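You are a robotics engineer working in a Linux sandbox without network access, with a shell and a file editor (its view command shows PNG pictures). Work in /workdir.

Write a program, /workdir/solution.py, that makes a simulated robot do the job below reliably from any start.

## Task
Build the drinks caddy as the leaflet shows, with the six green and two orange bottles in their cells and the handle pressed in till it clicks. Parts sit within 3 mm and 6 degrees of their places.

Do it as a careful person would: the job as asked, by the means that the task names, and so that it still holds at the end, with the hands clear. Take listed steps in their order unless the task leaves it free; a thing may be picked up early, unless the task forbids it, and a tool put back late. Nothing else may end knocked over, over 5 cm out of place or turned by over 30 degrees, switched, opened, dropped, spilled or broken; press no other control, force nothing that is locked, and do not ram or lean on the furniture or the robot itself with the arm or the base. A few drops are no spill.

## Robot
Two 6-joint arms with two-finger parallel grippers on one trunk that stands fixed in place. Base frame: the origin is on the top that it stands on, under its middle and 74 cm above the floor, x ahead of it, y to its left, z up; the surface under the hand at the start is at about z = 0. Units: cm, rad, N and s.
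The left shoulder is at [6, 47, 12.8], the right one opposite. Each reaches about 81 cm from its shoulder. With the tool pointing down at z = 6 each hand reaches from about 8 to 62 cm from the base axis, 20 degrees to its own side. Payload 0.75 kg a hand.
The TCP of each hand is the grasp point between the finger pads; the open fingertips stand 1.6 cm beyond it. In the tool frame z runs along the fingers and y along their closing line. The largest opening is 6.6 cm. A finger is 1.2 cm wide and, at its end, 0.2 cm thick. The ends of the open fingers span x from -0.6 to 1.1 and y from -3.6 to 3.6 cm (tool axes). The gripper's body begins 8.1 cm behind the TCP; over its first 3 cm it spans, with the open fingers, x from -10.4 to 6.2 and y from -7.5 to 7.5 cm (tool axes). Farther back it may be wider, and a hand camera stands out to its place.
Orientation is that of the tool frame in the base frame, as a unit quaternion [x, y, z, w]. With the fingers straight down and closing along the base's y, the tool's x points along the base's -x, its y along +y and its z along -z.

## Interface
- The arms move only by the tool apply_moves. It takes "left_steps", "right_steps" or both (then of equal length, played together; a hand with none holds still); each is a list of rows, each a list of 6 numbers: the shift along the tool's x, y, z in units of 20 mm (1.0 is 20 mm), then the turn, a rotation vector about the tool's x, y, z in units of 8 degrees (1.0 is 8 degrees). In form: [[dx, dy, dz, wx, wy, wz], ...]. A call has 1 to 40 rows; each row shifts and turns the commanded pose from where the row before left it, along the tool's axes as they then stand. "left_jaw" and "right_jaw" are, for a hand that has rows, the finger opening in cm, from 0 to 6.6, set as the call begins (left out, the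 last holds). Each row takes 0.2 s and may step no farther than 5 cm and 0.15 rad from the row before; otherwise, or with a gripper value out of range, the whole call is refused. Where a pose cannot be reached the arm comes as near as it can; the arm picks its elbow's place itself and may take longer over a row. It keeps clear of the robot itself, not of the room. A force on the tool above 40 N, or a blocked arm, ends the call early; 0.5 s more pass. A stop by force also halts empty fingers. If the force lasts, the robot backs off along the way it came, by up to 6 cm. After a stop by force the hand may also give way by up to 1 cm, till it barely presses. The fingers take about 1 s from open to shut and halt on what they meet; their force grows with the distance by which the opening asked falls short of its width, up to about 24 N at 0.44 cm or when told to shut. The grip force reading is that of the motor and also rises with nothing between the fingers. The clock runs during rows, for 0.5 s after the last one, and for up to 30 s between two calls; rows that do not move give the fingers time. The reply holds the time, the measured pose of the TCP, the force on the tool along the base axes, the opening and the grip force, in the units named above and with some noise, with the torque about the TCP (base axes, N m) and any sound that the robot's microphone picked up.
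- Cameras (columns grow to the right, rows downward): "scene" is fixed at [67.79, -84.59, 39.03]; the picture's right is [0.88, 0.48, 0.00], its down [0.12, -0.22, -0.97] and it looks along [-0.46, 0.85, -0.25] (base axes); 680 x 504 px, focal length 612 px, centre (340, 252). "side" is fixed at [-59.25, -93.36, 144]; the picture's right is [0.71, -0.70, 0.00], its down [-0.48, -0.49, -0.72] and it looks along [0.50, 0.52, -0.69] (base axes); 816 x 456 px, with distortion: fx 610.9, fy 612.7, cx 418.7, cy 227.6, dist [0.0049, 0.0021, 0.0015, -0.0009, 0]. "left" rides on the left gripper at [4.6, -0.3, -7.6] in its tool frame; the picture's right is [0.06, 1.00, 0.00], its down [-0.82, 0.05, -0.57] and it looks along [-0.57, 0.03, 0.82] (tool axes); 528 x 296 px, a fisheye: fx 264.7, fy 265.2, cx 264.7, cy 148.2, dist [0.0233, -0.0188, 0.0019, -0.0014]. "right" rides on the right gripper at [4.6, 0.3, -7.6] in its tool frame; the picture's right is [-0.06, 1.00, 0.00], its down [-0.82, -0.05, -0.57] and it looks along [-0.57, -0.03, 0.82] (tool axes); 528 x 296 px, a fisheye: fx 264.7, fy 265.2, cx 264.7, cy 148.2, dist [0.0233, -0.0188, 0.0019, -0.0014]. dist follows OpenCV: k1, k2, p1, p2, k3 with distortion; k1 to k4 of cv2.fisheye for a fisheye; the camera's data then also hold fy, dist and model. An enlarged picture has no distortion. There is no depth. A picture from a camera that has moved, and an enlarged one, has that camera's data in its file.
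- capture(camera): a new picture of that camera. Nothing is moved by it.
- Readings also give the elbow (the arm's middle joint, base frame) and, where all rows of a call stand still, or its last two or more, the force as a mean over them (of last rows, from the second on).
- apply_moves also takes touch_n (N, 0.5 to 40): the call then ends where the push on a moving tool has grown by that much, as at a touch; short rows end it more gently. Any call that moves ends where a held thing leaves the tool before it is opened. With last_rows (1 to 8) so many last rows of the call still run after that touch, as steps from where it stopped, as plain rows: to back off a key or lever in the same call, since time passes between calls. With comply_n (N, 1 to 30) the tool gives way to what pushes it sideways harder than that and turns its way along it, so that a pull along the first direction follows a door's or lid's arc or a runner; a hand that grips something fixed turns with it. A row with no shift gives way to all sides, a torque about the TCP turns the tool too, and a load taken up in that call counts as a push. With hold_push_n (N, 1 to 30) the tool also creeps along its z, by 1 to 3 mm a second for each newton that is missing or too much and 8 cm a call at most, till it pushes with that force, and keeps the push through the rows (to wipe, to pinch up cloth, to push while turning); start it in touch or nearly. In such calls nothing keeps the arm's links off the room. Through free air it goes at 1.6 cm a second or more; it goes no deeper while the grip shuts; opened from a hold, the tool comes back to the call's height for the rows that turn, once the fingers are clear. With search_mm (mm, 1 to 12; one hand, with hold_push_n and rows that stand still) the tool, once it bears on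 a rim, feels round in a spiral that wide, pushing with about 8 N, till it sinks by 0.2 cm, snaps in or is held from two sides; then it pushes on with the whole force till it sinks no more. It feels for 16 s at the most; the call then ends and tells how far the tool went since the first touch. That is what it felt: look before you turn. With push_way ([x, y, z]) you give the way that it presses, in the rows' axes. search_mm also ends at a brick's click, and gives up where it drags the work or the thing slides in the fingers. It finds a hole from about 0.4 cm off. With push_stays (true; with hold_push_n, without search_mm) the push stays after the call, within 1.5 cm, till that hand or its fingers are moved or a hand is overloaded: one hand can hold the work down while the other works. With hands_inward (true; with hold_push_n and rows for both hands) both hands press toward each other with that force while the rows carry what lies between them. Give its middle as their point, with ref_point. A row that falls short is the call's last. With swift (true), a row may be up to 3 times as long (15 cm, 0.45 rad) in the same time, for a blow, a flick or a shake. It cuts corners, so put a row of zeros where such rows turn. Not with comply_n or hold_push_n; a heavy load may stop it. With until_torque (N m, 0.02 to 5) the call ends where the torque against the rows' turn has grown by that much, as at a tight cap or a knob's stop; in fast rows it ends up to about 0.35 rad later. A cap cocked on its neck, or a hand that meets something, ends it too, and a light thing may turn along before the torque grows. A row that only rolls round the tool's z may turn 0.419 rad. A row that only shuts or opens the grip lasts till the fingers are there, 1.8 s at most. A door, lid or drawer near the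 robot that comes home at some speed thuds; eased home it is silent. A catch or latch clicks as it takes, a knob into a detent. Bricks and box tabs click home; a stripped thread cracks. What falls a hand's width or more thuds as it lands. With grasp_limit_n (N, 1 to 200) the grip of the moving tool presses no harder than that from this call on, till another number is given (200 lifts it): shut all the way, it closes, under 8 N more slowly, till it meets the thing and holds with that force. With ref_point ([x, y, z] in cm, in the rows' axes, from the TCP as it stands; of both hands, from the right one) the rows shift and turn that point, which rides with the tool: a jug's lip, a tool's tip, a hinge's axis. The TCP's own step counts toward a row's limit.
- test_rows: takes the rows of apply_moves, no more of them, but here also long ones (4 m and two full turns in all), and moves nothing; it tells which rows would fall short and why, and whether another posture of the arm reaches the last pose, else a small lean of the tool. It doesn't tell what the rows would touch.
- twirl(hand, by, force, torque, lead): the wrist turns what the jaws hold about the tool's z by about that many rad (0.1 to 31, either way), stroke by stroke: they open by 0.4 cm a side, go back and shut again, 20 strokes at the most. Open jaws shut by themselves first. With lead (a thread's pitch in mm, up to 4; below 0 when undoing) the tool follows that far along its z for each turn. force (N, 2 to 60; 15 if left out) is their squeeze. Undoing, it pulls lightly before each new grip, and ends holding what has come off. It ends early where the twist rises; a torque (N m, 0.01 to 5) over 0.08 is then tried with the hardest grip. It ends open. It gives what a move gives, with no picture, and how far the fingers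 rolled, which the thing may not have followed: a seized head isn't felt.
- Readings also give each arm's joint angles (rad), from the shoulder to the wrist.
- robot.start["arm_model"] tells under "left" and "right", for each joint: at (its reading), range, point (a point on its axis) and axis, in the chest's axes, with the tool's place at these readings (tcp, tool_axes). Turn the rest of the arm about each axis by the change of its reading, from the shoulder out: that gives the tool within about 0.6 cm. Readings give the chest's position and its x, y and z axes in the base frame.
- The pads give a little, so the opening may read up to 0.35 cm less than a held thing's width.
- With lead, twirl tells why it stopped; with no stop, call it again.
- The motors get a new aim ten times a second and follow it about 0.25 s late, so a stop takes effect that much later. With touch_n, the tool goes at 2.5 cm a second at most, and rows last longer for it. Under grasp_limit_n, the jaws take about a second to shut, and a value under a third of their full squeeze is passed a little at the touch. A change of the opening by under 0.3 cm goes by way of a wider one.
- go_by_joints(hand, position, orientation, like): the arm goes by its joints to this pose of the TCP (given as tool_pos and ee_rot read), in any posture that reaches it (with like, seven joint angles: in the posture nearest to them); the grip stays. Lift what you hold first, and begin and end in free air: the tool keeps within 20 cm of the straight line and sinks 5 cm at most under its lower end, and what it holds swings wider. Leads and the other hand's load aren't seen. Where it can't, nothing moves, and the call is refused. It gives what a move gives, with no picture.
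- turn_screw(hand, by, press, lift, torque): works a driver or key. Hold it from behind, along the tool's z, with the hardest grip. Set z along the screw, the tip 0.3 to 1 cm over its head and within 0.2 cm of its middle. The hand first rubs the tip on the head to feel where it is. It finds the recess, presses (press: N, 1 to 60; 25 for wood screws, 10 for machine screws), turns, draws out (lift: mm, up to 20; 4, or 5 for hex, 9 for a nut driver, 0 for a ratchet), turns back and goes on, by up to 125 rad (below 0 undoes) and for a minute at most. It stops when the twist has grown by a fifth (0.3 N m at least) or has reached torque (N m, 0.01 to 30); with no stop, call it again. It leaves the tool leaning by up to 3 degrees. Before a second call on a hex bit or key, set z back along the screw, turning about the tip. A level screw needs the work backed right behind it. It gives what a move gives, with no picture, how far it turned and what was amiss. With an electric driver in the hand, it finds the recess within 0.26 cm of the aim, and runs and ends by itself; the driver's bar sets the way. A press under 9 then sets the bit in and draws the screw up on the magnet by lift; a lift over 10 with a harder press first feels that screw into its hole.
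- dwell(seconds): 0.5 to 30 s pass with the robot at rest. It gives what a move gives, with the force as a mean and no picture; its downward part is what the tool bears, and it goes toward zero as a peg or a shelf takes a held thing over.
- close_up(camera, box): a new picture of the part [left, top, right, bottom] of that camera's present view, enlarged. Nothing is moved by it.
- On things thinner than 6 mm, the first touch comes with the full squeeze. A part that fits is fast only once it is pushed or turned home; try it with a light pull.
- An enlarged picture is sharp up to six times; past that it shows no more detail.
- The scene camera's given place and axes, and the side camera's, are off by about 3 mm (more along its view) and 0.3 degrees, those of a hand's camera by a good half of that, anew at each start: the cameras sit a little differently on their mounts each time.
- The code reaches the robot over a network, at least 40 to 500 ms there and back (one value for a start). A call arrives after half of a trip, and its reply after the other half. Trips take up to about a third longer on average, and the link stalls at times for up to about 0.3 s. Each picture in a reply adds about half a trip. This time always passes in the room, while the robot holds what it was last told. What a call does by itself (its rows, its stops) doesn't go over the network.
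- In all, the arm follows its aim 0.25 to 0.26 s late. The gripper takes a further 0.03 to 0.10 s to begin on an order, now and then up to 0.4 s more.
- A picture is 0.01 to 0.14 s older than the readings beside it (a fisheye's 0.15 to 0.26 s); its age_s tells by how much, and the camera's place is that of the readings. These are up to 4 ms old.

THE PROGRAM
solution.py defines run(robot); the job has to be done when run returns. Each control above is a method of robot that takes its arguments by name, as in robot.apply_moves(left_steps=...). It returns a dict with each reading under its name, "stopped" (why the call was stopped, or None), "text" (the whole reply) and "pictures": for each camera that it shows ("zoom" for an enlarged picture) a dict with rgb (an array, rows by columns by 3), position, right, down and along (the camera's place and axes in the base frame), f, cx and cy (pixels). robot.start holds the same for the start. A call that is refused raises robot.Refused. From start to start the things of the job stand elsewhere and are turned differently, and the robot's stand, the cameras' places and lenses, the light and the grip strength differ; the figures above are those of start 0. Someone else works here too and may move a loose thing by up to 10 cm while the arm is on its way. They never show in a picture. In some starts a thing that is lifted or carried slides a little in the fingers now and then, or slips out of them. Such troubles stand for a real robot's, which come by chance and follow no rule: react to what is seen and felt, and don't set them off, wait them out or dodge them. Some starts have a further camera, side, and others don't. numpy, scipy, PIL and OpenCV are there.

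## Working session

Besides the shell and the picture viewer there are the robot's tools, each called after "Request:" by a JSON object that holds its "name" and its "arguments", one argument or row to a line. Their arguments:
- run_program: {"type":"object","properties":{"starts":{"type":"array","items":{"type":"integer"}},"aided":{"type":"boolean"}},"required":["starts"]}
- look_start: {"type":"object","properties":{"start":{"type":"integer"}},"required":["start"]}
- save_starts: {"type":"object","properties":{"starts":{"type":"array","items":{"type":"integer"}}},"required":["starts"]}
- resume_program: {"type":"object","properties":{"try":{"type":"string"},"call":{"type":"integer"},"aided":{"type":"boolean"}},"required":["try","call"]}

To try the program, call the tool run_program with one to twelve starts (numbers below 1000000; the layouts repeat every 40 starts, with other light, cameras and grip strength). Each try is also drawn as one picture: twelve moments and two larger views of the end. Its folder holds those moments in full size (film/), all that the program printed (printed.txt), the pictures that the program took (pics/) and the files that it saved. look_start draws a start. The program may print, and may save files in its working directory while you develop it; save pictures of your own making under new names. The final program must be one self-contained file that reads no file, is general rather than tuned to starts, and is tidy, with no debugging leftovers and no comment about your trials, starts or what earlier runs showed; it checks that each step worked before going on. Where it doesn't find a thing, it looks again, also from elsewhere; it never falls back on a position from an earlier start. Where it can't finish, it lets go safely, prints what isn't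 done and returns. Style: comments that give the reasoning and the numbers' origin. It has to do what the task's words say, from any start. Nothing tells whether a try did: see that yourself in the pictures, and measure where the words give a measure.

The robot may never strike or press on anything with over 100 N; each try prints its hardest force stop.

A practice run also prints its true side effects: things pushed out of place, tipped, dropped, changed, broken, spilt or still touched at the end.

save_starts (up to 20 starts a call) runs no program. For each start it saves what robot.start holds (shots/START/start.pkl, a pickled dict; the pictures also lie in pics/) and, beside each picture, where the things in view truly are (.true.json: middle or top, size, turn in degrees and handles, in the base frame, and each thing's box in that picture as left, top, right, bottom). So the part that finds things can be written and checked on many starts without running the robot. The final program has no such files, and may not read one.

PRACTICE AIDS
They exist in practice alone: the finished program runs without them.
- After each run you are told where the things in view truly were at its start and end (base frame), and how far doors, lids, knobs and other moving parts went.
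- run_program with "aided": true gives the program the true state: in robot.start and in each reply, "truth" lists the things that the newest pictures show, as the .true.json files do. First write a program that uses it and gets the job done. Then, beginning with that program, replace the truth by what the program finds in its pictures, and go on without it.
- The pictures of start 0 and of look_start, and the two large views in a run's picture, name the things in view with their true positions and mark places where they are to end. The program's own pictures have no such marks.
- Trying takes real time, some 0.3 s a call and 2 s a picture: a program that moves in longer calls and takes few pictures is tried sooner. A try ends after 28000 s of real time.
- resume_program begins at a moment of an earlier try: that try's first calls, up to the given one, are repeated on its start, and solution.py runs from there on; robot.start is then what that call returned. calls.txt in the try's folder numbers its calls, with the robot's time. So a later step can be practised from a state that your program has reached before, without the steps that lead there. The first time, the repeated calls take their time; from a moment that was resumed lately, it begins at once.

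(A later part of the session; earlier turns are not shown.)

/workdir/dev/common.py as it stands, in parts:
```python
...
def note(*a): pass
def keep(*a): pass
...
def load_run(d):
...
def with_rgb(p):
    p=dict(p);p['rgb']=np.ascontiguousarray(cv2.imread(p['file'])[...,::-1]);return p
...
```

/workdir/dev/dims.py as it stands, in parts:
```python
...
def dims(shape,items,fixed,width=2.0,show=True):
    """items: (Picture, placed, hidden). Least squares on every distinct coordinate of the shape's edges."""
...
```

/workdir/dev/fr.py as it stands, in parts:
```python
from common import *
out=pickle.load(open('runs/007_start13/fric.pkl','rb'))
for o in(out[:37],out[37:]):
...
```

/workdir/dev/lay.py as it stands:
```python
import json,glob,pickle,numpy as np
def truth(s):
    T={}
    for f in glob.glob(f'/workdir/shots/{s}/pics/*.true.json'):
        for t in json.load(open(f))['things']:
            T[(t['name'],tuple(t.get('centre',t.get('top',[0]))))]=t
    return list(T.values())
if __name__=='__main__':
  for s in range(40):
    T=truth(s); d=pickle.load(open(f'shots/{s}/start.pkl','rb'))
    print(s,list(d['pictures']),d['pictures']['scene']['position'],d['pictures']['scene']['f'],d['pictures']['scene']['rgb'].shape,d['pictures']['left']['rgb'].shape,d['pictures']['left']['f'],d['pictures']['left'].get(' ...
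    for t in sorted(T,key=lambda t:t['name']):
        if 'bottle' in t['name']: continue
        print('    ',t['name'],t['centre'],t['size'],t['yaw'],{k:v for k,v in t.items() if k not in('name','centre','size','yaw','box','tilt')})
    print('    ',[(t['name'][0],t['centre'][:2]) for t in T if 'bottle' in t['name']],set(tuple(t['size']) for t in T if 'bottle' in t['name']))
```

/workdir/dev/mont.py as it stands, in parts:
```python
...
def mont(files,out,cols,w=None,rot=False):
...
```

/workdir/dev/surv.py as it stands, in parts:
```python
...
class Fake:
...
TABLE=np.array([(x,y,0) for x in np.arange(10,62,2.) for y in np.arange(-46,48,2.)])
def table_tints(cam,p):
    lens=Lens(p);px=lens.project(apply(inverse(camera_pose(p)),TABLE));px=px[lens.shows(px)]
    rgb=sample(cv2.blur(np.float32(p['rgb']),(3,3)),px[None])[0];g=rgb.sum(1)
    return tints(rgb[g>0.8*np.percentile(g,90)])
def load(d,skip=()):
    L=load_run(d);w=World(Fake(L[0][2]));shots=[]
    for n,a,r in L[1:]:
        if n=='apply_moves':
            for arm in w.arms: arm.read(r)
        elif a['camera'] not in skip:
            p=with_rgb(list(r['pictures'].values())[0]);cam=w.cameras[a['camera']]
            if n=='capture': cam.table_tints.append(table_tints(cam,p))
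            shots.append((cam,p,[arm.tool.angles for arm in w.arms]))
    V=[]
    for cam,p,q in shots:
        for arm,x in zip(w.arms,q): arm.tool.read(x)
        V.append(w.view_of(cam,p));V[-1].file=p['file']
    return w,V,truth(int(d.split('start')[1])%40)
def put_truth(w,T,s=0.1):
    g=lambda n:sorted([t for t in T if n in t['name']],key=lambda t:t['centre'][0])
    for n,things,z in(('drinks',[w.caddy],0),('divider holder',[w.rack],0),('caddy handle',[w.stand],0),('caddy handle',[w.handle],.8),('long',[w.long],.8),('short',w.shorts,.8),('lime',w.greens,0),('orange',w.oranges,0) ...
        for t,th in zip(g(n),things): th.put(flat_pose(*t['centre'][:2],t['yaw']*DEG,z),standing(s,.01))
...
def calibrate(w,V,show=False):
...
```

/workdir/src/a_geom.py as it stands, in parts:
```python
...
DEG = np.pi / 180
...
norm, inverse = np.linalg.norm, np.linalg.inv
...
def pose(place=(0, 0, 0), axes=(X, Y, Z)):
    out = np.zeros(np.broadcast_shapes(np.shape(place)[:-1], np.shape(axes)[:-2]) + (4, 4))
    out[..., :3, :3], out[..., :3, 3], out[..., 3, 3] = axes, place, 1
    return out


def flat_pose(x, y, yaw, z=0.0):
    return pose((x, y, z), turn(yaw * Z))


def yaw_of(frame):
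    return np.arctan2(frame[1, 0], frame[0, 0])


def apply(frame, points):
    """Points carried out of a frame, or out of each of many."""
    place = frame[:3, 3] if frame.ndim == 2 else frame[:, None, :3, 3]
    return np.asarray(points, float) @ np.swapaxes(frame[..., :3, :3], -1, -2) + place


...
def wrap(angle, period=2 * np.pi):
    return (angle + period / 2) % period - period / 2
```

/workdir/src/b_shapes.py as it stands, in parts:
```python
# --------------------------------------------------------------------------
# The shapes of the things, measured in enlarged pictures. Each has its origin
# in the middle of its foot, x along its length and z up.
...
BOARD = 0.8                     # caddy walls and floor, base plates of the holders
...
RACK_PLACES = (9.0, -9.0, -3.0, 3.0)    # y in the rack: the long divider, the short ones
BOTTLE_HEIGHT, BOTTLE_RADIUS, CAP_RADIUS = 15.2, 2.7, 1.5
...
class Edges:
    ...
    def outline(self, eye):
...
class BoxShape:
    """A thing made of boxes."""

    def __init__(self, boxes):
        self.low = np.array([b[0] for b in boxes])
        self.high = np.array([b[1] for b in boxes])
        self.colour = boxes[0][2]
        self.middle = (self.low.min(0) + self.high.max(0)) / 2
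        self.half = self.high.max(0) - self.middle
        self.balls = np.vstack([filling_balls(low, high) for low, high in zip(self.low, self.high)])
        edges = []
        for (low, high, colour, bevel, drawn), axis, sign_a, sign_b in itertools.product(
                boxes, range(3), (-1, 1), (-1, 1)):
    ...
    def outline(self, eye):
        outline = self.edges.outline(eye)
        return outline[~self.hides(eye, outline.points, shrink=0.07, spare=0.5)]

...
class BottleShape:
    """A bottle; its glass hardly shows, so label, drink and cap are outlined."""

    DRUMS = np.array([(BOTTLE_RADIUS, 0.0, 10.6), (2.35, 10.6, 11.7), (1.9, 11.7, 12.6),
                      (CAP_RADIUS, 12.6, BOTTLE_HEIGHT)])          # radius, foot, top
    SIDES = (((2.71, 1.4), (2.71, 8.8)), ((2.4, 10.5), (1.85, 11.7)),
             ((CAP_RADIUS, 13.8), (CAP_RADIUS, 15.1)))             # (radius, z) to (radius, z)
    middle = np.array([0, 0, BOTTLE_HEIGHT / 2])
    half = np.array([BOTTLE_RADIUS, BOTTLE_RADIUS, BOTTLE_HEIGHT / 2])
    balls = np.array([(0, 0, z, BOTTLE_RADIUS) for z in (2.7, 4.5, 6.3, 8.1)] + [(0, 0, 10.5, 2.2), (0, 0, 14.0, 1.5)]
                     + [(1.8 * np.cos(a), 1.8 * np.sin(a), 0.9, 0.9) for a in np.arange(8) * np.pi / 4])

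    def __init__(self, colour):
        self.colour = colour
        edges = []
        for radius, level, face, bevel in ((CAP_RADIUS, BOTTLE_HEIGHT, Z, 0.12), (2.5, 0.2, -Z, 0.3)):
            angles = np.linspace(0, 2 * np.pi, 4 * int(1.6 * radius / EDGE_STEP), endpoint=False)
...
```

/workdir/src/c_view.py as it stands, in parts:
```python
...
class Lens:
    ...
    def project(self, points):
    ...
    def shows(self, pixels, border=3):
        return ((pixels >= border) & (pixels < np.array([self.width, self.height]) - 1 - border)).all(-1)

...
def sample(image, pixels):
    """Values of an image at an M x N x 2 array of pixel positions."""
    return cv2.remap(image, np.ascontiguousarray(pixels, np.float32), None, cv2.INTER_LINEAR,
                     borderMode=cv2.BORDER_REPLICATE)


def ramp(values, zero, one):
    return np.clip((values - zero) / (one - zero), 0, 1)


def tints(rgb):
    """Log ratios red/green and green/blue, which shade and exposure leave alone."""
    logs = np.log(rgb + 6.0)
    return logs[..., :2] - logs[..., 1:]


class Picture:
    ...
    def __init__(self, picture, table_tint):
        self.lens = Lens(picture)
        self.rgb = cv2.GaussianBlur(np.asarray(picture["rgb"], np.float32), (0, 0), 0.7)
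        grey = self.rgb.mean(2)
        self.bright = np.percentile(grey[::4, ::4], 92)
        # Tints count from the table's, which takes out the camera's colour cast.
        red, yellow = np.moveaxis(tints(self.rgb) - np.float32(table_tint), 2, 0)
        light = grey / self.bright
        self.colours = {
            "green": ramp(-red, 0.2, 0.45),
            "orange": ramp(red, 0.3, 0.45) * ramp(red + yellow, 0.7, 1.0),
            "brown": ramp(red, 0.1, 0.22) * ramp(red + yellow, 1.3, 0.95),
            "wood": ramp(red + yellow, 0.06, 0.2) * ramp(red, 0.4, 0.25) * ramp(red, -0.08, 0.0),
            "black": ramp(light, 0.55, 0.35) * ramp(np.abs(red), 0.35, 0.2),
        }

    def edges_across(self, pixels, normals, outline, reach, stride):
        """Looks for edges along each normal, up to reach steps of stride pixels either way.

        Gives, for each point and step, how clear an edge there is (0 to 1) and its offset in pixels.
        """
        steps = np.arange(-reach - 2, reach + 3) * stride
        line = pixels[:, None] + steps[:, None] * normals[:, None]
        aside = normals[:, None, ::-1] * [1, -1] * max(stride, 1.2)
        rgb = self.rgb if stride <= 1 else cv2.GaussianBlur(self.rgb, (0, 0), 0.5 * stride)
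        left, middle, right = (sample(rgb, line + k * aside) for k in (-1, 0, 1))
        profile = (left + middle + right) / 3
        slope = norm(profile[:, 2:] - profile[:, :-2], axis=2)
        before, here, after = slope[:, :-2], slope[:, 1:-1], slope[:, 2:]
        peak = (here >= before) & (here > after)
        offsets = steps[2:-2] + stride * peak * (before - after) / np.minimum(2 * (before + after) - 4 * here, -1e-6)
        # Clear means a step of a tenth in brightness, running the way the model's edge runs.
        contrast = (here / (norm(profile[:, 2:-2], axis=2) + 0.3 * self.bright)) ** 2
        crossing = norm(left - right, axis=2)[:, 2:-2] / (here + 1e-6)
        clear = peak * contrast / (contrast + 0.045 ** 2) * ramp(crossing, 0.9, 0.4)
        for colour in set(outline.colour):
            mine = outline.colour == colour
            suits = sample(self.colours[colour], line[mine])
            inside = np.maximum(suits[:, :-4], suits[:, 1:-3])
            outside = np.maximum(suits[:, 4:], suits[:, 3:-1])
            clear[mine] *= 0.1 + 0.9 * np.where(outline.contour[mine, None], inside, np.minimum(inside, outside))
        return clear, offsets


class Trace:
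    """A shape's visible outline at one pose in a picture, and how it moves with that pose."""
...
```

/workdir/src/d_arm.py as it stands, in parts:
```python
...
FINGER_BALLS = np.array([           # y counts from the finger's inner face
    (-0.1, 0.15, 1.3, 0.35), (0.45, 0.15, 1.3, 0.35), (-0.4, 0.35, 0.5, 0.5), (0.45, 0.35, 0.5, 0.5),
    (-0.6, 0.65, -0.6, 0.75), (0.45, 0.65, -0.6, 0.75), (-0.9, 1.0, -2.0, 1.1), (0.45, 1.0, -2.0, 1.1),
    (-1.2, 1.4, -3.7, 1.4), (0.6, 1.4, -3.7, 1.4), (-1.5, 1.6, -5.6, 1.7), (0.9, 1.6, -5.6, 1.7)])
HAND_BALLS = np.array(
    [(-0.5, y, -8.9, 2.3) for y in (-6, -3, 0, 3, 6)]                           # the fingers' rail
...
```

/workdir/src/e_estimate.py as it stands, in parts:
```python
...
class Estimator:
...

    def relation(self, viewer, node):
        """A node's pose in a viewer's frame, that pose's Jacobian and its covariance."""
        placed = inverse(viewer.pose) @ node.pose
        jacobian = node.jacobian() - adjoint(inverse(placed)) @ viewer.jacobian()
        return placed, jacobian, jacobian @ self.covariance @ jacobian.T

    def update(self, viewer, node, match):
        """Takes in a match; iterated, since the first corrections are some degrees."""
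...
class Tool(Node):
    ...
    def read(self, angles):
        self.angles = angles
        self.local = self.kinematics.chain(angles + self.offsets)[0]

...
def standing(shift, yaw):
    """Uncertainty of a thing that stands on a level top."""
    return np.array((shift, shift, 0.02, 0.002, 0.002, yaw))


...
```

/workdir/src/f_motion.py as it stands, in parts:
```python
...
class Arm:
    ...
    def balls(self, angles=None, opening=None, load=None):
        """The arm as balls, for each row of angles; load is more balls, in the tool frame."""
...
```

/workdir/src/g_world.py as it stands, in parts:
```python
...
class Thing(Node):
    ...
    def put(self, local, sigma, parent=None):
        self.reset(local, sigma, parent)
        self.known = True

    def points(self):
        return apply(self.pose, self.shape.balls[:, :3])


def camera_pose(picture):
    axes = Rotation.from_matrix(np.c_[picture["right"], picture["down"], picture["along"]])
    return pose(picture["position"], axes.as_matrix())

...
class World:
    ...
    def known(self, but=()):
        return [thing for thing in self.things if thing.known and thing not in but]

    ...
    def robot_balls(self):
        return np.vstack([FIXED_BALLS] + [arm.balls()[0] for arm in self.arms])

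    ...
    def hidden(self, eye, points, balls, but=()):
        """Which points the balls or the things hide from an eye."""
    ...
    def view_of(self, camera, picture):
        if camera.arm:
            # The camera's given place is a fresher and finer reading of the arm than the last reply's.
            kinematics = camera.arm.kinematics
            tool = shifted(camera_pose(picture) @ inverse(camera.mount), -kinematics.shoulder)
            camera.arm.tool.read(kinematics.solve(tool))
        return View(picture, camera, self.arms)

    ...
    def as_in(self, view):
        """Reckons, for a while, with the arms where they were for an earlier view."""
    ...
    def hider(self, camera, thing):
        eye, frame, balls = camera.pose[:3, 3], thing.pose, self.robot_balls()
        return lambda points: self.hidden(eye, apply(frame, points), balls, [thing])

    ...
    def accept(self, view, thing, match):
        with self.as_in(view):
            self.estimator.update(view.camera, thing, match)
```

View /workdir/view/a.png

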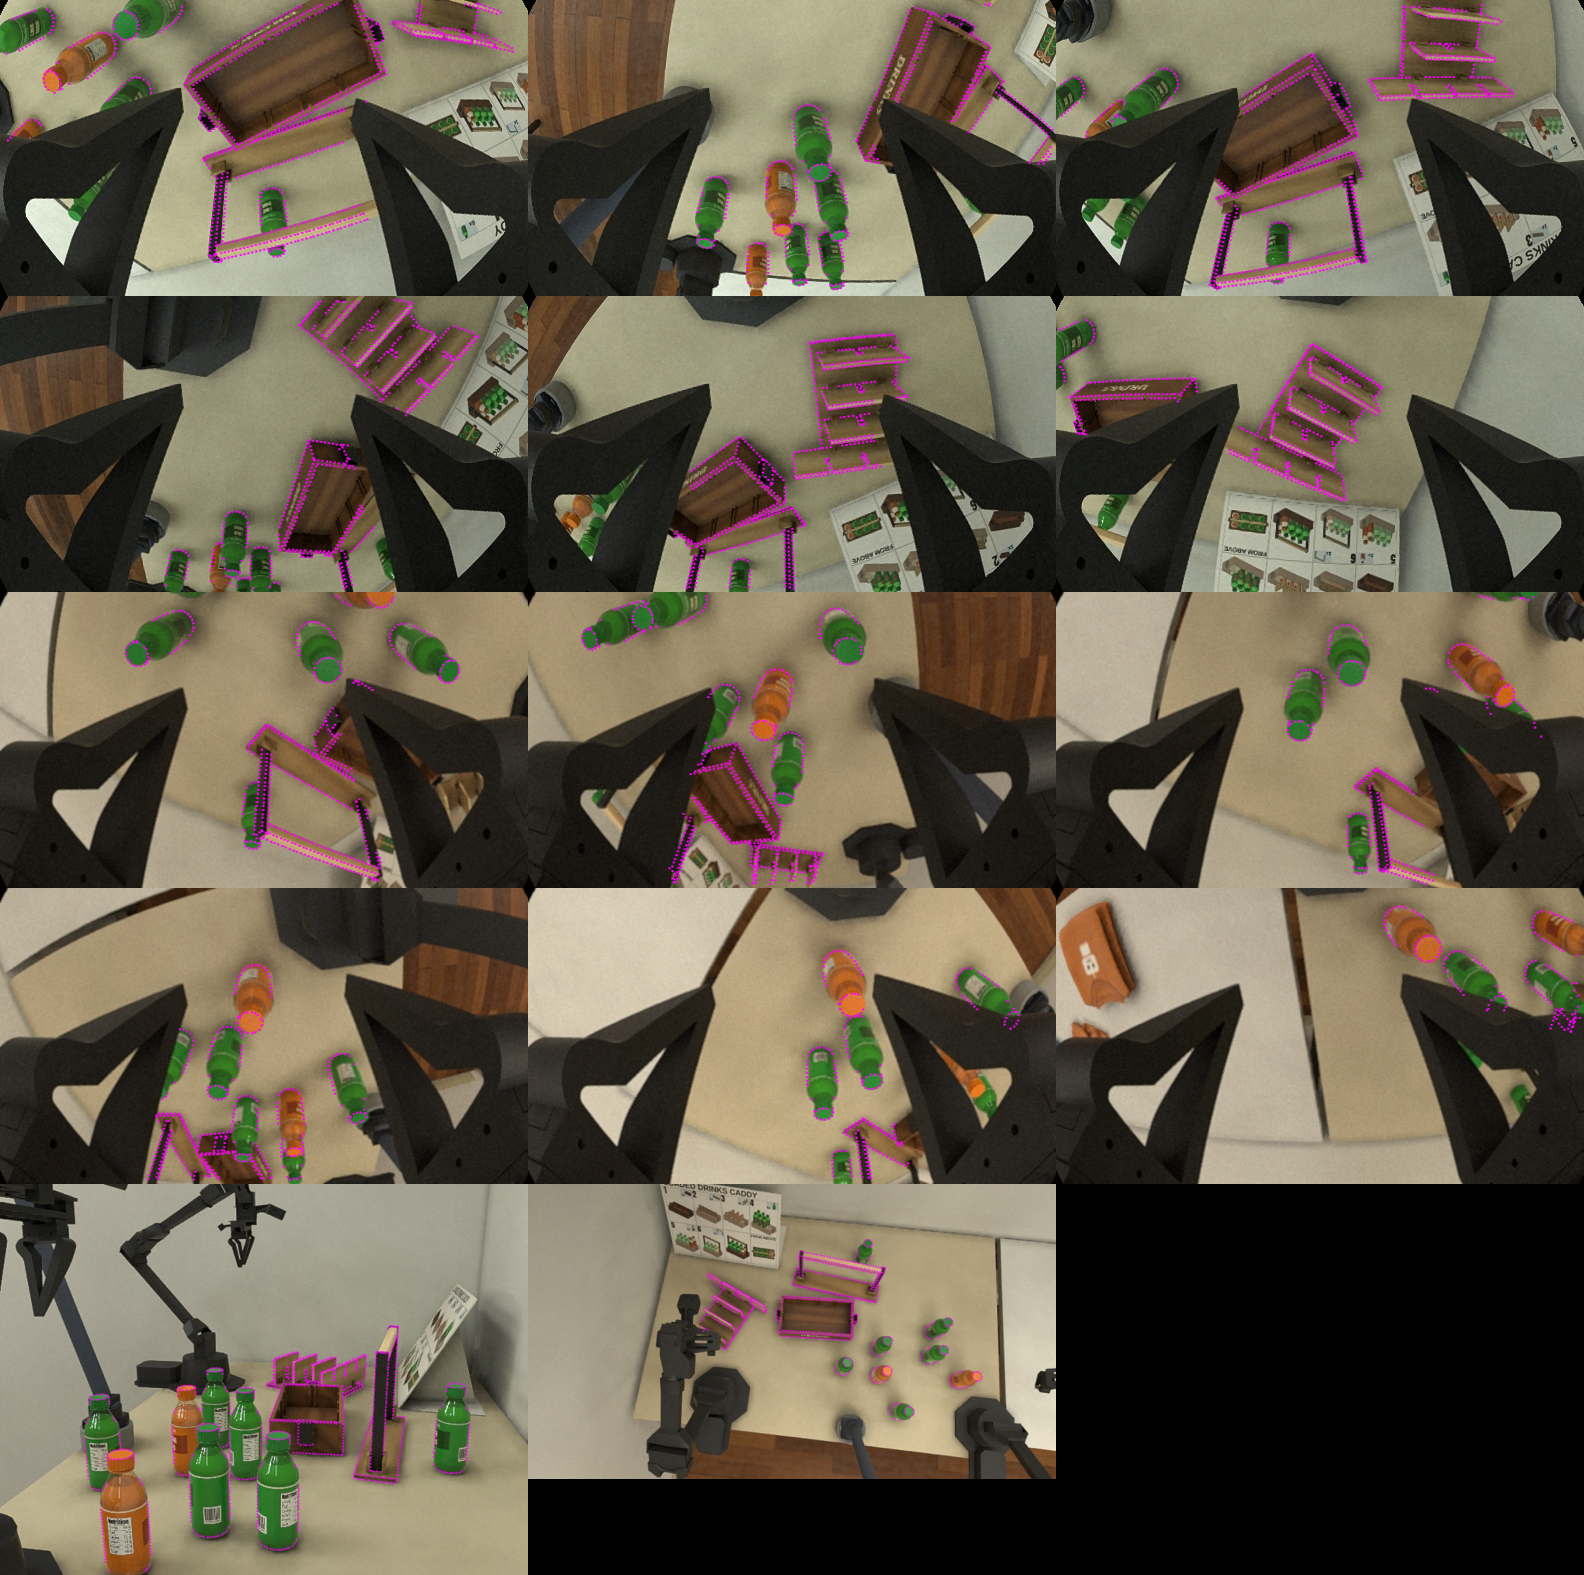

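```bash
cd /workdir && cat > dev/colstat.py <<'E'
from surv import *
S={}
for d in sorted(glob.glob('runs/010_*'))+['runs/009_start%d'%s for s in(2,6,17,22,31,4,12)]:
    w,V,T=load(d);put_truth(w,T);calibrate(w,V)
    for v in V:
        with w.as_in(v):
            eye=v.camera.pose[:3,3];B=w.robot_balls()+[0,0,0,.3];tt=np.median(np.vstack(v.camera.table_tints),0)
            items=[(t.name,t.points(),[t]) for t in w.known([w.handle]+w.greens+w.oranges)]
            items+=[(t.name,apply(t.pose,[(x,y,z) for x,y in((0,0),(1.3,1.3),(-1.3,1.3),(1.3,-1.3),(-1.3,-1.3)) for z in(2,5,8,10)]),[t]) for t in w.greens+w.oranges]
            items+=[(t.name[:6]+'cap',apply(t.pose,[(0,0,14.5)]),[t]) for t in w.greens+w.oranges]
            H=w.handle.shape.balls;P=w.handle.points()
            items+=[('leg',P[abs(H[:,0])>13.5],[w.handle]),('bar',P[abs(H[:,0])<12],[w.handle]),('table',TABLE[(TABLE[:,0]<44)][::3],[])]
            for n,P,but in items:
                px=v.lens.project(apply(inverse(v.camera.pose),P));ok=v.lens.shows(px)&~w.hidden(eye,P,B,but)
                if ok.any():
                    rgb=sample(v.rgb,px[ok][None])[0];S.setdefault(n,[]).append(np.c_[tints(rgb)-tt,rgb.mean(1)/v.bright])
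    print(d,[np.median(np.vstack(c.table_tints),0) for c in w.cameras.values()])
ims=[]
for n,x in S.items():
    x=np.vstack(x);print('%16s'%n,len(x),*[np.percentile(x[:,k],[3,15,50,85,97]) for k in range(3)])
    h=np.histogram2d(x[:,1],x[:,0],(np.linspace(-.4,1.6,101),np.linspace(-1,1,101)))[0][::-1]
    im=cv2.applyColorMap(np.uint8(255*(h/h.max())**.35),cv2.COLORMAP_INFERNO);im=cv2.resize(im,None,fx=3,fy=3,interpolation=0)
    for k in range(0,300,30):
        im[k,::4]=im[::4,k]=120
    im[240]=im[:,150]=200;cv2.putText(im,n,(3,14),0,.5,(0,255,255),1);ims.append(im)
mont(ims,'view/a.png',4)
E
python3 dev/colstat.py
```

```text
runs/010_start42 [array([0.05, 0.15], dtype=float32), array([0.09, 0.17], dtype=float32), array([0.07, 0.16], dtype=float32), array([0.11, 0.19], dtype=float32)]
runs/010_start44 [array([0.05, 0.19], dtype=float32), array([0.01, 0.16], dtype=float32), array([0.01, 0.15], dtype=float32), array([0.08, 0.2 ], dtype=float32)]
runs/010_start46 [array([0.09, 0.19], dtype=float32), array([0.06, 0.18], dtype=float32), array([0.04, 0.15], dtype=float32), array([0.03, 0.16], dtype=float32)]
runs/010_start52 [array([0.05, 0.15], dtype=float32), array([-0.01,  0.09], dtype=float32), array([0.08, 0.16], dtype=float32), array([0.07, 0.11], dtype=float32)]
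runs/010_start54 [array([0.06, 0.23], dtype=float32), array([0.11, 0.26], dtype=float32), array([0.02, 0.22], dtype=float32), array([0.09, 0.24], dtype=float32)]
runs/010_start57 [array([-0.02,  0.15], dtype=float32), array([0.05, 0.19], dtype=float32), array([0.12, 0.21], dtype=float32), array([0.08, 0.2 ], dtype=float32)]
runs/010_start63 [array([0.06, 0.2 ], dtype=float32), array([0.06, 0.18], dtype=float32), array([0.02, 0.16], dtype=float32), array([-0.01,  0.13], dtype=float32)]
runs/010_start71 [array([0.09, 0.18], dtype=float32), array([0.06, 0.14], dtype=float32), array([0.07, 0.14], dtype=float32), array([0.03, 0.14], dtype=float32)]
runs/009_start2 [array([0.07, 0.2 ], dtype=float32), array([0.06, 0.18], dtype=float32), array([0.08, 0.2 ], dtype=float32), array([0.08, 0.19], dtype=float32)]
runs/009_start6 [array([0.1 , 0.23], dtype=float32), array([0.07, 0.18], dtype=float32), array([0.04, 0.16], dtype=float32), array([0.07, 0.19], dtype=float32)]
runs/009_start17 [array([0.06, 0.19], dtype=float32), array([0.09, 0.22], dtype=float32), array([0.08, 0.19], dtype=float32), array([0.07, 0.18], dtype=float32)]
runs/009_start22 [array([0.04, 0.15], dtype=float32), array([0.06, 0.15], dtype=float32), array([0.04, 0.14], dtype=float32), array([0.02, 0.13], dtype=float32)]
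runs/009_start31 [array([0.06, 0.21], dtype=float32), array([0.06, 0.22], dtype=float32), array([0.05, 0.19], dtype=float32), array([0.08, 0.19], dtype=float32)]
runs/009_start4 [array([0.14, 0.25], dtype=float32), array([0.13, 0.26], dtype=float32), array([0.12, 0.23], dtype=float32), array([0.16, 0.27], dtype=float32)]
runs/009_start12 [array([0.07, 0.19], dtype=float32), array([0.05, 0.18], dtype=float32), array([0.04, 0.18], dtype=float32), array([0.03, 0.18], dtype=float32)]
           caddy 40165 [0.05 0.21 0.29 0.38 0.45] [0.02 0.11 0.22 0.36 0.45] [0.11 0.18 0.32 0.47 0.57]
  divider holder 7318 [0.1  0.12 0.15 0.18 0.22] [0.09 0.14 0.21 0.28 0.37] [0.22 0.3  0.4  0.51 0.61]
   handle holder 9133 [0.08 0.12 0.14 0.17 0.2 ] [0.12 0.17 0.2  0.25 0.33] [0.26 0.4  0.55 0.66 0.72]
    long divider 8242 [0.06 0.08 0.1  0.13 0.16] [0.09 0.13 0.16 0.19 0.23] [0.37 0.5  0.63 0.73 0.82]
   short divider 11581 [0.06 0.09 0.12 0.15 0.17] [0.08 0.12 0.18 0.21 0.25] [0.34 0.45 0.58 0.76 0.88]
    green bottle 11645 [-0.91 -0.85 -0.69 -0.34 -0.05] [-0.07  0.29  0.62  0.84  0.93] [0.24 0.31 0.38 0.49 0.8 ]
   orange bottle 3657 [-0.01  0.3   0.43  0.51  0.64] [-0.04  0.25  0.44  0.69  0.94] [0.33 0.43 0.54 0.66 0.81]
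       green cap 538 [-1.14 -1.07 -0.96 -0.82 -0.63] [0.32 0.48 0.59 0.65 0.69] [0.29 0.38 0.45 0.52 0.61]
             leg 4265 [-0.09 -0.04  0.01  0.06  0.18] [-0.09 -0.04  0.02  0.1   0.29] [0.11 0.16 0.19 0.26 0.62]
             bar 1084 [0.03 0.05 0.08 0.1  0.12] [0.06 0.08 0.12 0.16 0.19] [0.66 0.76 0.84 0.97 1.1 ]
           table 15849 [-0.04 -0.01  0.    0.01  0.04] [-0.03 -0.01 -0.    0.01  0.04] [0.4  0.7  0.85 0.97 1.02]
       orangecap 167 [0.4  0.45 0.51 0.54 0.59] [0.35 0.56 0.78 0.92 1.05] [0.44 0.55 0.66 0.74 0.83]
```

View /workdir/view/a.png

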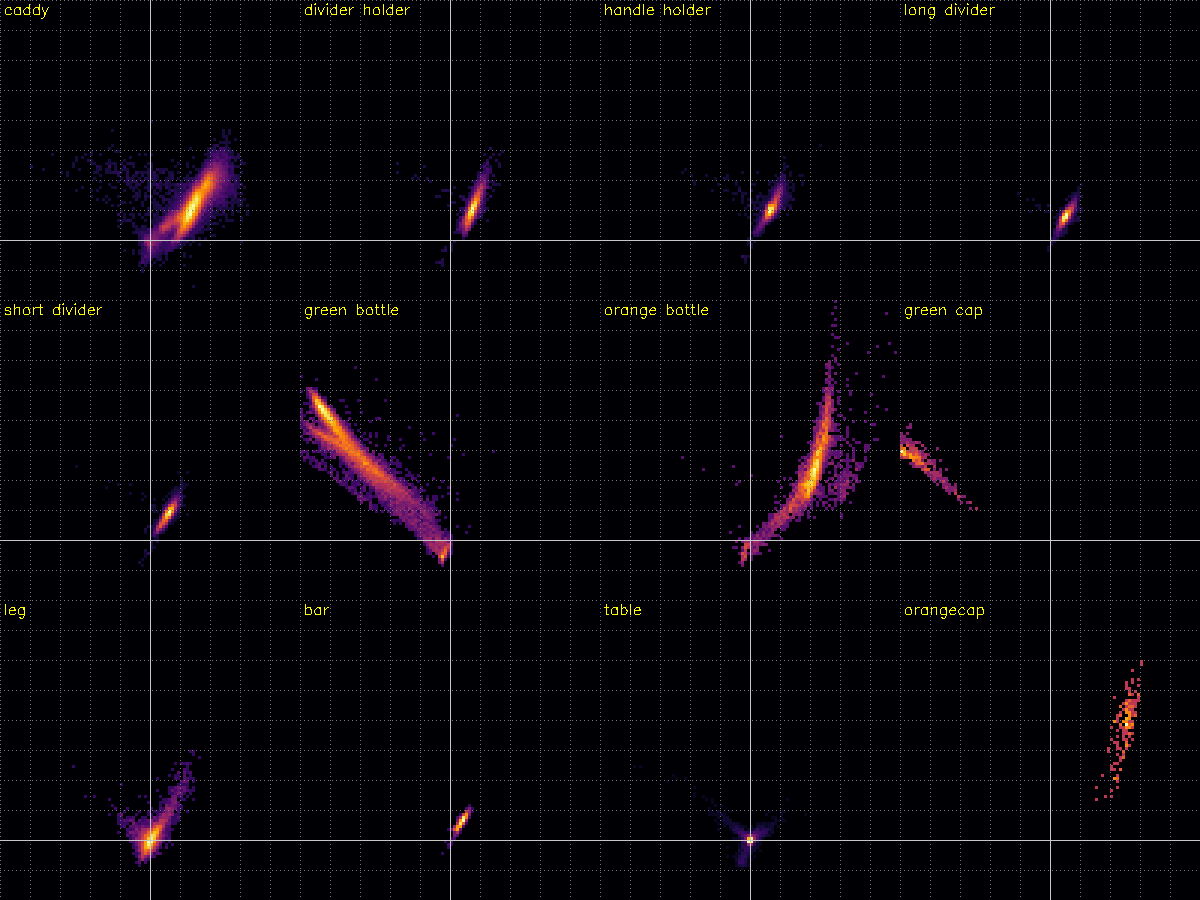

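```bash
cd /workdir && python3 - <<'E'
s=open('/workdir/src/c_view.py').read()
old=s[s.index("        light = grey / self.bright"):s.index("    def edges_across")]
new='''        light = grey / self.bright
        # In these terms pale wood lies along rust = 0.03 and the caddy along rust = 0.18; orange
        # is as warm as the caddy's shaded parts, but lighter.
        warm, rust = red + yellow, red - 0.52 * yellow
        plain = ramp(np.abs(red), 0.2, 0.1)
        self.colours = {
            "green": ramp(-red, 0.12, 0.35),
            "orange": ramp(red, 0.2, 0.35) * ramp(warm * light, 0.18, 0.36),
            "brown": ramp(rust, 0.05, 0.12) * ramp(warm, 0.08, 0.2) * ramp(warm * light, 0.55, 0.35),
            "wood": ramp(np.abs(rust - 0.03), 0.12, 0.06) * ramp(warm, 0.06, 0.16) * ramp(warm, 0.8, 0.6),
            "black": plain * ramp(light, 0.5, 0.32),
            "white": plain * ramp(light, 0.35, 0.5) * ramp(-warm, 0.05, 0.11),
            "table": plain * ramp(light, 0.35, 0.5) * ramp(np.abs(warm), 0.11, 0.05),
        }

'''
s=s.replace(old,new)
open('/workdir/src/c_view.py','w').write(s)
s=open('/workdir/src/d_arm.py').read()
old=s[s.index("    (-0.1, 0.15, 1.3, 0.35)"):s.index("HAND_BALLS = ")]
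new='''    (-0.1, 0.15, 1.3, 0.35), (0.5, 0.15, 1.3, 0.35), (-0.4, 0.35, 0.5, 0.5), (0.55, 0.4, 0.5, 0.55),
    (-0.6, 0.65, -0.6, 0.75), (0.65, 0.7, -0.6, 0.8), (-0.9, 1.0, -2.0, 1.1), (0.7, 1.15, -2.0, 1.1),
    (-1.2, 1.4, -3.7, 1.4), (0.95, 1.6, -3.7, 1.4), (-1.5, 1.6, -5.6, 1.7), (1.2, 1.9, -5.4, 1.7)])
'''
open('/workdir/src/d_arm.py','w').write(s.replace(old,new))
s=open('/workdir/src/e_estimate.py').read()
s=s.replace('''    def relation(self, viewer, node):''','''    def snapshot(self):
        return self.covariance.copy(), [dict(vars(node)) for node in self.nodes]

    def restore(self, snapshot):
        self.covariance = snapshot[0].copy()
        for node, state in zip(self.nodes, snapshot[1]):
            vars(node).update(state)

    def relation(self, viewer, node):''')
open('/workdir/src/e_estimate.py','w').write(s)
E
cat > src/h_search.py <<'E'


# --------------------------------------------------------------------------
# Finding things: colours seen from many sides suggest places on the table,
# and a place is believed once the thing's outline fits there
# --------------------------------------------------------------------------

TABLE_GRID = np.stack(np.meshgrid(np.arange(-4.0, 84), np.arange(-72.0, 80), 0.0, indexing="ij"), -1)[:, :, 0]
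GOOD_SUPPORT = 0.42             # true outlines get 0.5 to 0.9, false ones up to about 0.3


def colour_evidence(world, views, colour, points):
    """Near 1 where all views show the colour at the points, below 0 where some show the bare table."""
    suits = bare = 0
    for view in views:
        with world.as_in(view):
            pixels = view.lens.project(apply(inverse(view.camera.pose), points))
        shown = view.lens.shows(pixels)
        suits = suits + shown * sample(view.colours[colour], pixels)
        bare = bare + shown * sample(view.colours["table"], pixels)
    return (suits - 2 * bare) / (suits + 2 * bare + 1)


def likely_places(world, views, colour, points, weights, yaws):
    """Yields the poses on the table that give these points the most evidence of a colour, best first."""
    layers = points[:, 2] // 3
    scores = np.zeros((len(yaws),) + TABLE_GRID.shape[:2])
    reach = int(norm(points[:, :2], axis=1).max()) + 1.5
    for layer in np.unique(layers):
        mine = layers == layer
        evidence = colour_evidence(world, views, colour, TABLE_GRID + points[mine, 2].mean() * Z)
        for score, yaw in zip(scores, yaws):
            x, y, _ = apply(flat_pose(0, 0, yaw), points[mine]).T
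            kernel = np.histogram2d(x, y, np.arange(-reach, reach + 1), weights=weights[mine])[0]
            score += cv2.filter2D(evidence, -1, kernel / np.abs(weights).sum(), borderType=cv2.BORDER_CONSTANT)
    while scores.max() > 0.1:
        best, row, column = np.unravel_index(scores.argmax(), scores.shape)
        x, y, _ = TABLE_GRID[row, column]
        note('  place', colour, x, y, yaws[best] / DEG, scores.max())  #DEV
        yield flat_pose(x, y, yaws[best])
        alike = np.abs(wrap(yaws - yaws[best])) < 25 * DEG
        scores[alike[:, None, None] & (norm(TABLE_GRID - (x, y, 0), axis=2) < 3.5)] = -1


def refine(world, views, things):
    """Fits things to views, the plainest sight first. Gives the outlines' mean support."""
    sights = []
    for view, thing in itertools.product(views, things):
        with world.as_in(view):
            placed = inverse(view.camera.pose) @ thing.pose
            sights.append((len(Trace(view.lens, thing.shape, placed, world.hider(view.camera, thing)).pixels), view, thing))
    found, total = 0.0, 10.0            # a few points alone prove nothing
    for count, view, thing in sorted(sights, key=lambda sight: -sight[0]):
        match = world.match(view, thing) if count >= 20 else None
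        if match:
            found, total = found + match.support * match.count, total + match.count
            keep('match', view.camera.name, thing.name, match.support, match.count)  #DEV
            if match.support > GOOD_SUPPORT:
                world.accept(view, thing, match)
    return found / total


def find(world, views, things, contents=()):
    """Finds things of one kind standing on the table. contents are (part, pose, sigma) of what a holder holds."""
    shape, missing = things[0].shape, [thing for thing in things if not thing.known]
    points = np.vstack([shape.balls[:, :3]] + [apply(local, part.shape.balls[:, :3])
                                               for part, local, _ in contents if part.shape.colour == shape.colour])
    yaws = np.arange(0, 2 * np.pi if contents else shape.period, 6 * DEG)
    places = likely_places(world, views, shape.colour, points, np.ones(len(points)), yaws)
    failures = 0
    while missing and failures < 6:
        place = next(places, None)
        if place is None:
            break
        if any(thing.overlaps(apply(place, points)) for thing in world.known([world.leaflet])):
            continue
        before = world.estimator.snapshot()
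        missing[0].put(place, standing(1.2, 5 * DEG))
        for part, local, sigma in contents:
            part.put(local, sigma, missing[0])
        support = refine(world, views, missing[:1] + [part for part, _, _ in contents])
        note('  found?', missing[0].name, support, missing[0].pose[:3, 3], yaw_of(missing[0].pose) / DEG)  #DEV
        if support > 0.33:
            missing.pop(0)
        else:
            world.estimator.restore(before)
            failures += 1


def find_leaflet(world, views):
    """The leaflet is only an obstacle, so its colour places it well enough: white, with table before and beside it."""
    sheet = [(19.3 * (z / 26.5 - 0.5), y, z) for y in range(-20, 21) for z in (1, 4)]
    around = [(-11.5, y, 0) for y in range(-20, 21)] + [(x, y, 0) for x in range(-10, 0) for y in (-25, -23, 23)]
    weights = np.r_[np.ones(len(sheet)), -np.ones(len(around))]
    places = likely_places(world, views, "white", np.array(sheet + around), weights, np.arange(-9, 10, 3) * DEG)
    place = next(places, None)
    if place is not None:
        world.leaflet.put(place, standing(0, 0))
E
python3 - <<'E'
s=open('/workdir/src/b_shapes.py').read()
s=s.replace('''    """A thing made of boxes."""
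''','''    """A thing made of boxes."""

    period = np.pi                      # the turn about z after which it looks the same
''')
s=s.replace("    middle = np.array([0, 0, BOTTLE_HEIGHT / 2])\n","    period = 15 * DEG                   # any turn would do; grips are tried in these steps\n    middle = np.array([0, 0, BOTTLE_HEIGHT / 2])\n")
open('/workdir/src/b_shapes.py','w').write(s)
s=open('/workdir/src/g_world.py').read()
s=s.replace('''        return apply(self.pose, self.shape.balls[:, :3])
''','''        return apply(self.pose, self.shape.balls[:, :3])

    def overlaps(self, points):
        """Whether a good share of the points lie within its bounds."""
        return (np.abs(apply(inverse(self.pose), points) - self.shape.middle) < self.shape.half).all(1).mean() > 0.25
''')
open('/workdir/src/g_world.py','w').write(s)
E
cat > dev/det.py <<'E'
from surv import *
import common
def detect(w,V):
    find(w,V,[w.caddy])
    find(w,V,[w.stand],[(w.handle,pose(BOARD*Z),(.2,.05,.02,.015,.002,.005))])
    find(w,V,[w.rack],[(p,pose((0,y,BOARD)),(.15,.05,.02,.02,.002,.008)) for p,y in zip([w.long]+w.shorts,RACK_PLACES)])
    find(w,V,w.greens);find(w,V,w.oranges);find_leaflet(w,V)
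def errors(w,T):
    o=[]
    for n,things in(('drinks',[w.caddy]),('caddy handle',[w.handle]),('long',[w.long]),('short',w.shorts),('lime',w.greens),('orange',w.oranges),('leaflet',[w.leaflet])):
        e=[min([norm(th.pose[:2,3]-t['centre'][:2]) for th in things if th.known]+[99]) for t in T if n in t['name']]
        if e: o.append('%s %.2f'%(n[-6:],max(e)))
    return ' '.join(o)
if __name__=='__main__':
    D=[a for a in sys.argv[1:] if 'runs' in a] or sorted(glob.glob('runs/010_*'))
    if '-v' in sys.argv: common.note=print
    for d in D:
        w,V,T=load(d,['side'] if '-s' in sys.argv else[]);t=time.time();detect(w,V)
        print(d,errors(w,T),w.leaflet.pose[:2,3],round(yaw_of(w.leaflet.pose)/DEG),'%.0fs'%(time.time()-t))
E
python3 dev/det.py -s & python3 dev/det.py > /tmp/o; wait; cat /tmp/o
```

```text
runs/010_start42 drinks 0.19 handle 0.32 long 0.29 short 0.33 lime 0.25 orange 0.16 [66. 38.] 0 7s
runs/010_start44 drinks 0.37 handle 0.42 long 0.61 short 0.82 lime 0.35 orange 0.14 [64. 43.] -3 7s
runs/010_start46 drinks 0.41 handle 0.57 long 0.39 short 0.59 lime 0.66 orange 0.39 [65. 53.] -3 6s
runs/010_start52 drinks 0.26 handle 0.37 long 0.43 short 0.46 lime 0.49 orange 0.27 [69. 38.] 0 7s
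runs/010_start54 drinks 0.32 handle 0.31 long 0.50 short 0.60 lime 0.35 orange 0.18 [69. 53.] -3 7s
runs/010_start57 drinks 0.45 handle 0.62 long 0.55 short 0.58 lime 0.43 orange 0.51 [66. 38.] 3 7s
runs/010_start63 drinks 0.39 handle 0.41 long 0.33 short 0.62 lime 0.33 orange 0.39 [66. 48.] -6 7s
runs/010_start71 drinks 0.48 handle 0.57 long 0.35 short 0.58 lime 0.48 orange 0.62 [70. 31.] 3 7s
runs/010_start42 drinks 0.26 handle 0.39 long 0.36 short 0.38 lime 0.31 orange 0.25 [66. 38.] 0 8s
runs/010_start44 drinks 0.52 handle 0.59 long 0.72 short 1.07 lime 0.51 orange 0.36 [64. 43.] -3 7s
runs/010_start46 drinks 0.40 handle 0.56 long 0.48 short 0.66 lime 0.59 orange 0.30 [65. 53.] -3 7s
runs/010_start52 drinks 0.27 handle 0.39 long 0.38 short 0.38 lime 0.49 orange 0.35 [69. 38.] 0 8s
runs/010_start54 drinks 0.01 handle 0.08 long 0.13 short 0.19 lime 0.17 orange 0.15 [69. 53.] -3 8s
runs/010_start57 drinks 0.39 handle 0.55 long 0.51 short 0.52 lime 0.44 orange 0.53 [65. 38.] 0 9s
runs/010_start63 drinks 0.41 handle 0.43 long 0.42 short 0.66 lime 0.35 orange 0.41 [67. 47.] -6 8s
runs/010_start71 drinks 0.46 handle 0.57 long 0.33 short 0.55 lime 0.49 orange 0.63 [70. 31.] 3 5s
```

```bash
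cd /workdir && cat > dev/dims2.py <<'E'
from det import *
from dims import dims
I={}
for d in sorted(glob.glob('runs/010_*'))[:5]:
    w,V,T=load(d);detect(w,V)
    e=lambda th,n:min((th.pose[:2,3]-t['centre'][:2] for t in T if n in t['name']),key=norm)
    print(d,e(w.caddy,'drinks'),e(w.handle,'caddy handle'),e(w.long,'long'),e(w.shorts[0],'short'),e(w.oranges[0],'orange'),[a.tool.parent.pose[:3,3]-a.kinematics.shoulder for a in w.arms])
for d in ['runs/007_start13','runs/007_start2','runs/005_start0']:
    L=load_run(d);w=World(Fake(L[0][2]));put_truth(w,truth(int(d.split('start')[1])%40))
    for c,p in w.robot.start['pictures'].items(): w.cameras[c].table_tints.append(table_tints(w.cameras[c],p))
    V=[]
    for n,a,r in L[1:]:
        if n=='apply_moves':
            for arm in w.arms: arm.read(r)
        elif r['pictures'] and w.arms[0].width>6:
            p=with_rgb(list(r['pictures'].values())[0]);V.append(w.view_of(w.cameras[a['camera']],p));V[-1].file=p['file']
    for arm in w.arms: arm.width=6.6
    calibrate(w,V)
    for v in V:
        if 'zoom' in v.file:
            for t in w.known():
                m=w.match(v,t)
                if m and m.support>.4 and m.count>60:
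                    with w.as_in(v):
                        o=t.shape.outline(inverse(m.placed)[:3,3])
                        I.setdefault(t.name,(t.shape,[]))[1].append((v,m.placed,w.hider(v.camera,t)))
for n,fx in(('caddy',[('y',6.9),('z',0.0)]),('divider holder',[('y',11),('z',0.)]),('handle holder',[('x',16.5),('z',0.)]),('handle',[('x',14.35),('z',20.7)]),('long divider',[('x',12.45),('z',7.)]),('short divider',[('x',6.05),('z',7.)])):
    print(n);dims(*I[n],fx)
# rectified faces
def face(v,pl,xs,zs,y):
    P=np.stack(np.meshgrid(xs,[y],zs,indexing='ij'),-1)[:,0].transpose(1,0,2)
    im=cv2.remap(cv2.imread(v.file),v.lens.project(apply(pl,P)).astype(np.float32),None,cv2.INTER_CUBIC)
    for i,x in enumerate(xs):
        if abs(x-round(x))<1e-3: im[::6,i]=(255,0,0)
    for i,z in enumerate(zs):
        if abs(z-round(z))<1e-3: im[i,::6]=(255,0,0)
    return im
ims=[]
for n,xs,zs,y,k in(('long divider',np.arange(-13,13,.02),np.arange(7.5,-.5,-.02),.3,2),('short divider',np.arange(-13,13,.02),np.arange(7.5,-.5,-.02),.3,1)):
    def q(i):
        e=inverse(i[1])[:3,3];return -i[0].lens.focus[0]*abs(e[1])/norm(e)**2
    for v,pl,h in sorted(I[n][1],key=q)[:k]: ims.append(face(v,pl,xs,zs,y*np.sign(inverse(pl)[1,3])))
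mont(ims,'view/a.png',1)
E
python3 dev/dims2.py
```

```text
runs/010_start42 [0.18 0.18] [0.31 0.23] [0.2  0.29] [0.23 0.22] [0.21 0.14] [array([-0.01,  0.21,  0.1 ]), array([0.11, 0.39, 0.11])]
runs/010_start44 [0.51 0.1 ] [ 0.59 -0.01] [0.71 0.09] [0.65 0.13] [0.27 0.13] [array([-0.22,  0.18, -0.36]), array([0.68, 0.32, 0.36])]
runs/010_start46 [0.37 0.15] [0.54 0.13] [0.42 0.24] [0.4  0.27] [ 0.27 -0.03] [array([ 0.17,  0.38, -0.48]), array([-0.29, -0.08,  0.32])]
runs/010_start52 [ 0.16 -0.22] [ 0.14 -0.37] [ 0.24 -0.3 ] [ 0.23 -0.21] [-0.11 -0.3 ] [array([-0.24,  0.  , -0.29]), array([ 0.38, -0.13,  0.02])]
runs/010_start54 [0.   0.01] [ 0.05 -0.07] [0.11 0.07] [0.14 0.14] [-0.09 -0.12] [array([-0.02, -0.15, -0.1 ]), array([-0.12,  0.08,  0.56])]
caddy
x12.5br->12.556(0.013); x13.3bl->13.394(0.013); x13.3br->13.321(0.012); x14.68bl->14.732(0.013); y1.33bl->1.356(0.003); y6.1br->6.130(0.005); y6.9br->6.900(0.000); z0.0br->-0.000(0.000); z2.2bl->2.188(0.012); z6.2br->6.240(0.011); z6.6bl->6.659(0.012) | dark bias px 0.46 24
divider holder
x7.0wo->6.995(0.047); y11.0wo->11.000(0.000); z0.0wo->0.000(0.000); z0.8wo->0.679(0.027) | dark bias px -0.55 14
handle holder
x16.5wo->16.500(0.000); y3.5wo->3.477(0.017); z0.0wo->0.000(0.000); z0.8wo->0.716(0.024) | dark bias px -0.14 16
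handle
x13.35bl->13.402(0.009); x14.35bl->14.350(0.000); y0.9wo->0.976(0.005); y1.0bl->1.011(0.005); z0.0bl->-0.353(0.063); z18.7wo->18.662(0.016); z20.5wo->20.318(0.013); z20.7bl->20.700(0.000) | dark bias px 0.28 18
long divider
x0.35wo->0.360(0.004); x6.05wo->6.059(0.007); x6.75wo->6.778(0.007); x12.45wo->12.450(0.000); y0.3wo->0.310(0.003); z0.0wo->0.056(0.038); z3.5wo->3.537(0.019); z7.0wo->7.000(0.000) | dark bias px 0.59 13
short divider
x0.35wo->0.376(0.003); x6.05wo->6.050(0.000); y0.3wo->0.313(0.002); z0.0wo->0.226(0.021); z3.5wo->3.679(0.016); z7.0wo->7.000(0.000) | dark bias px 0.20 39
```

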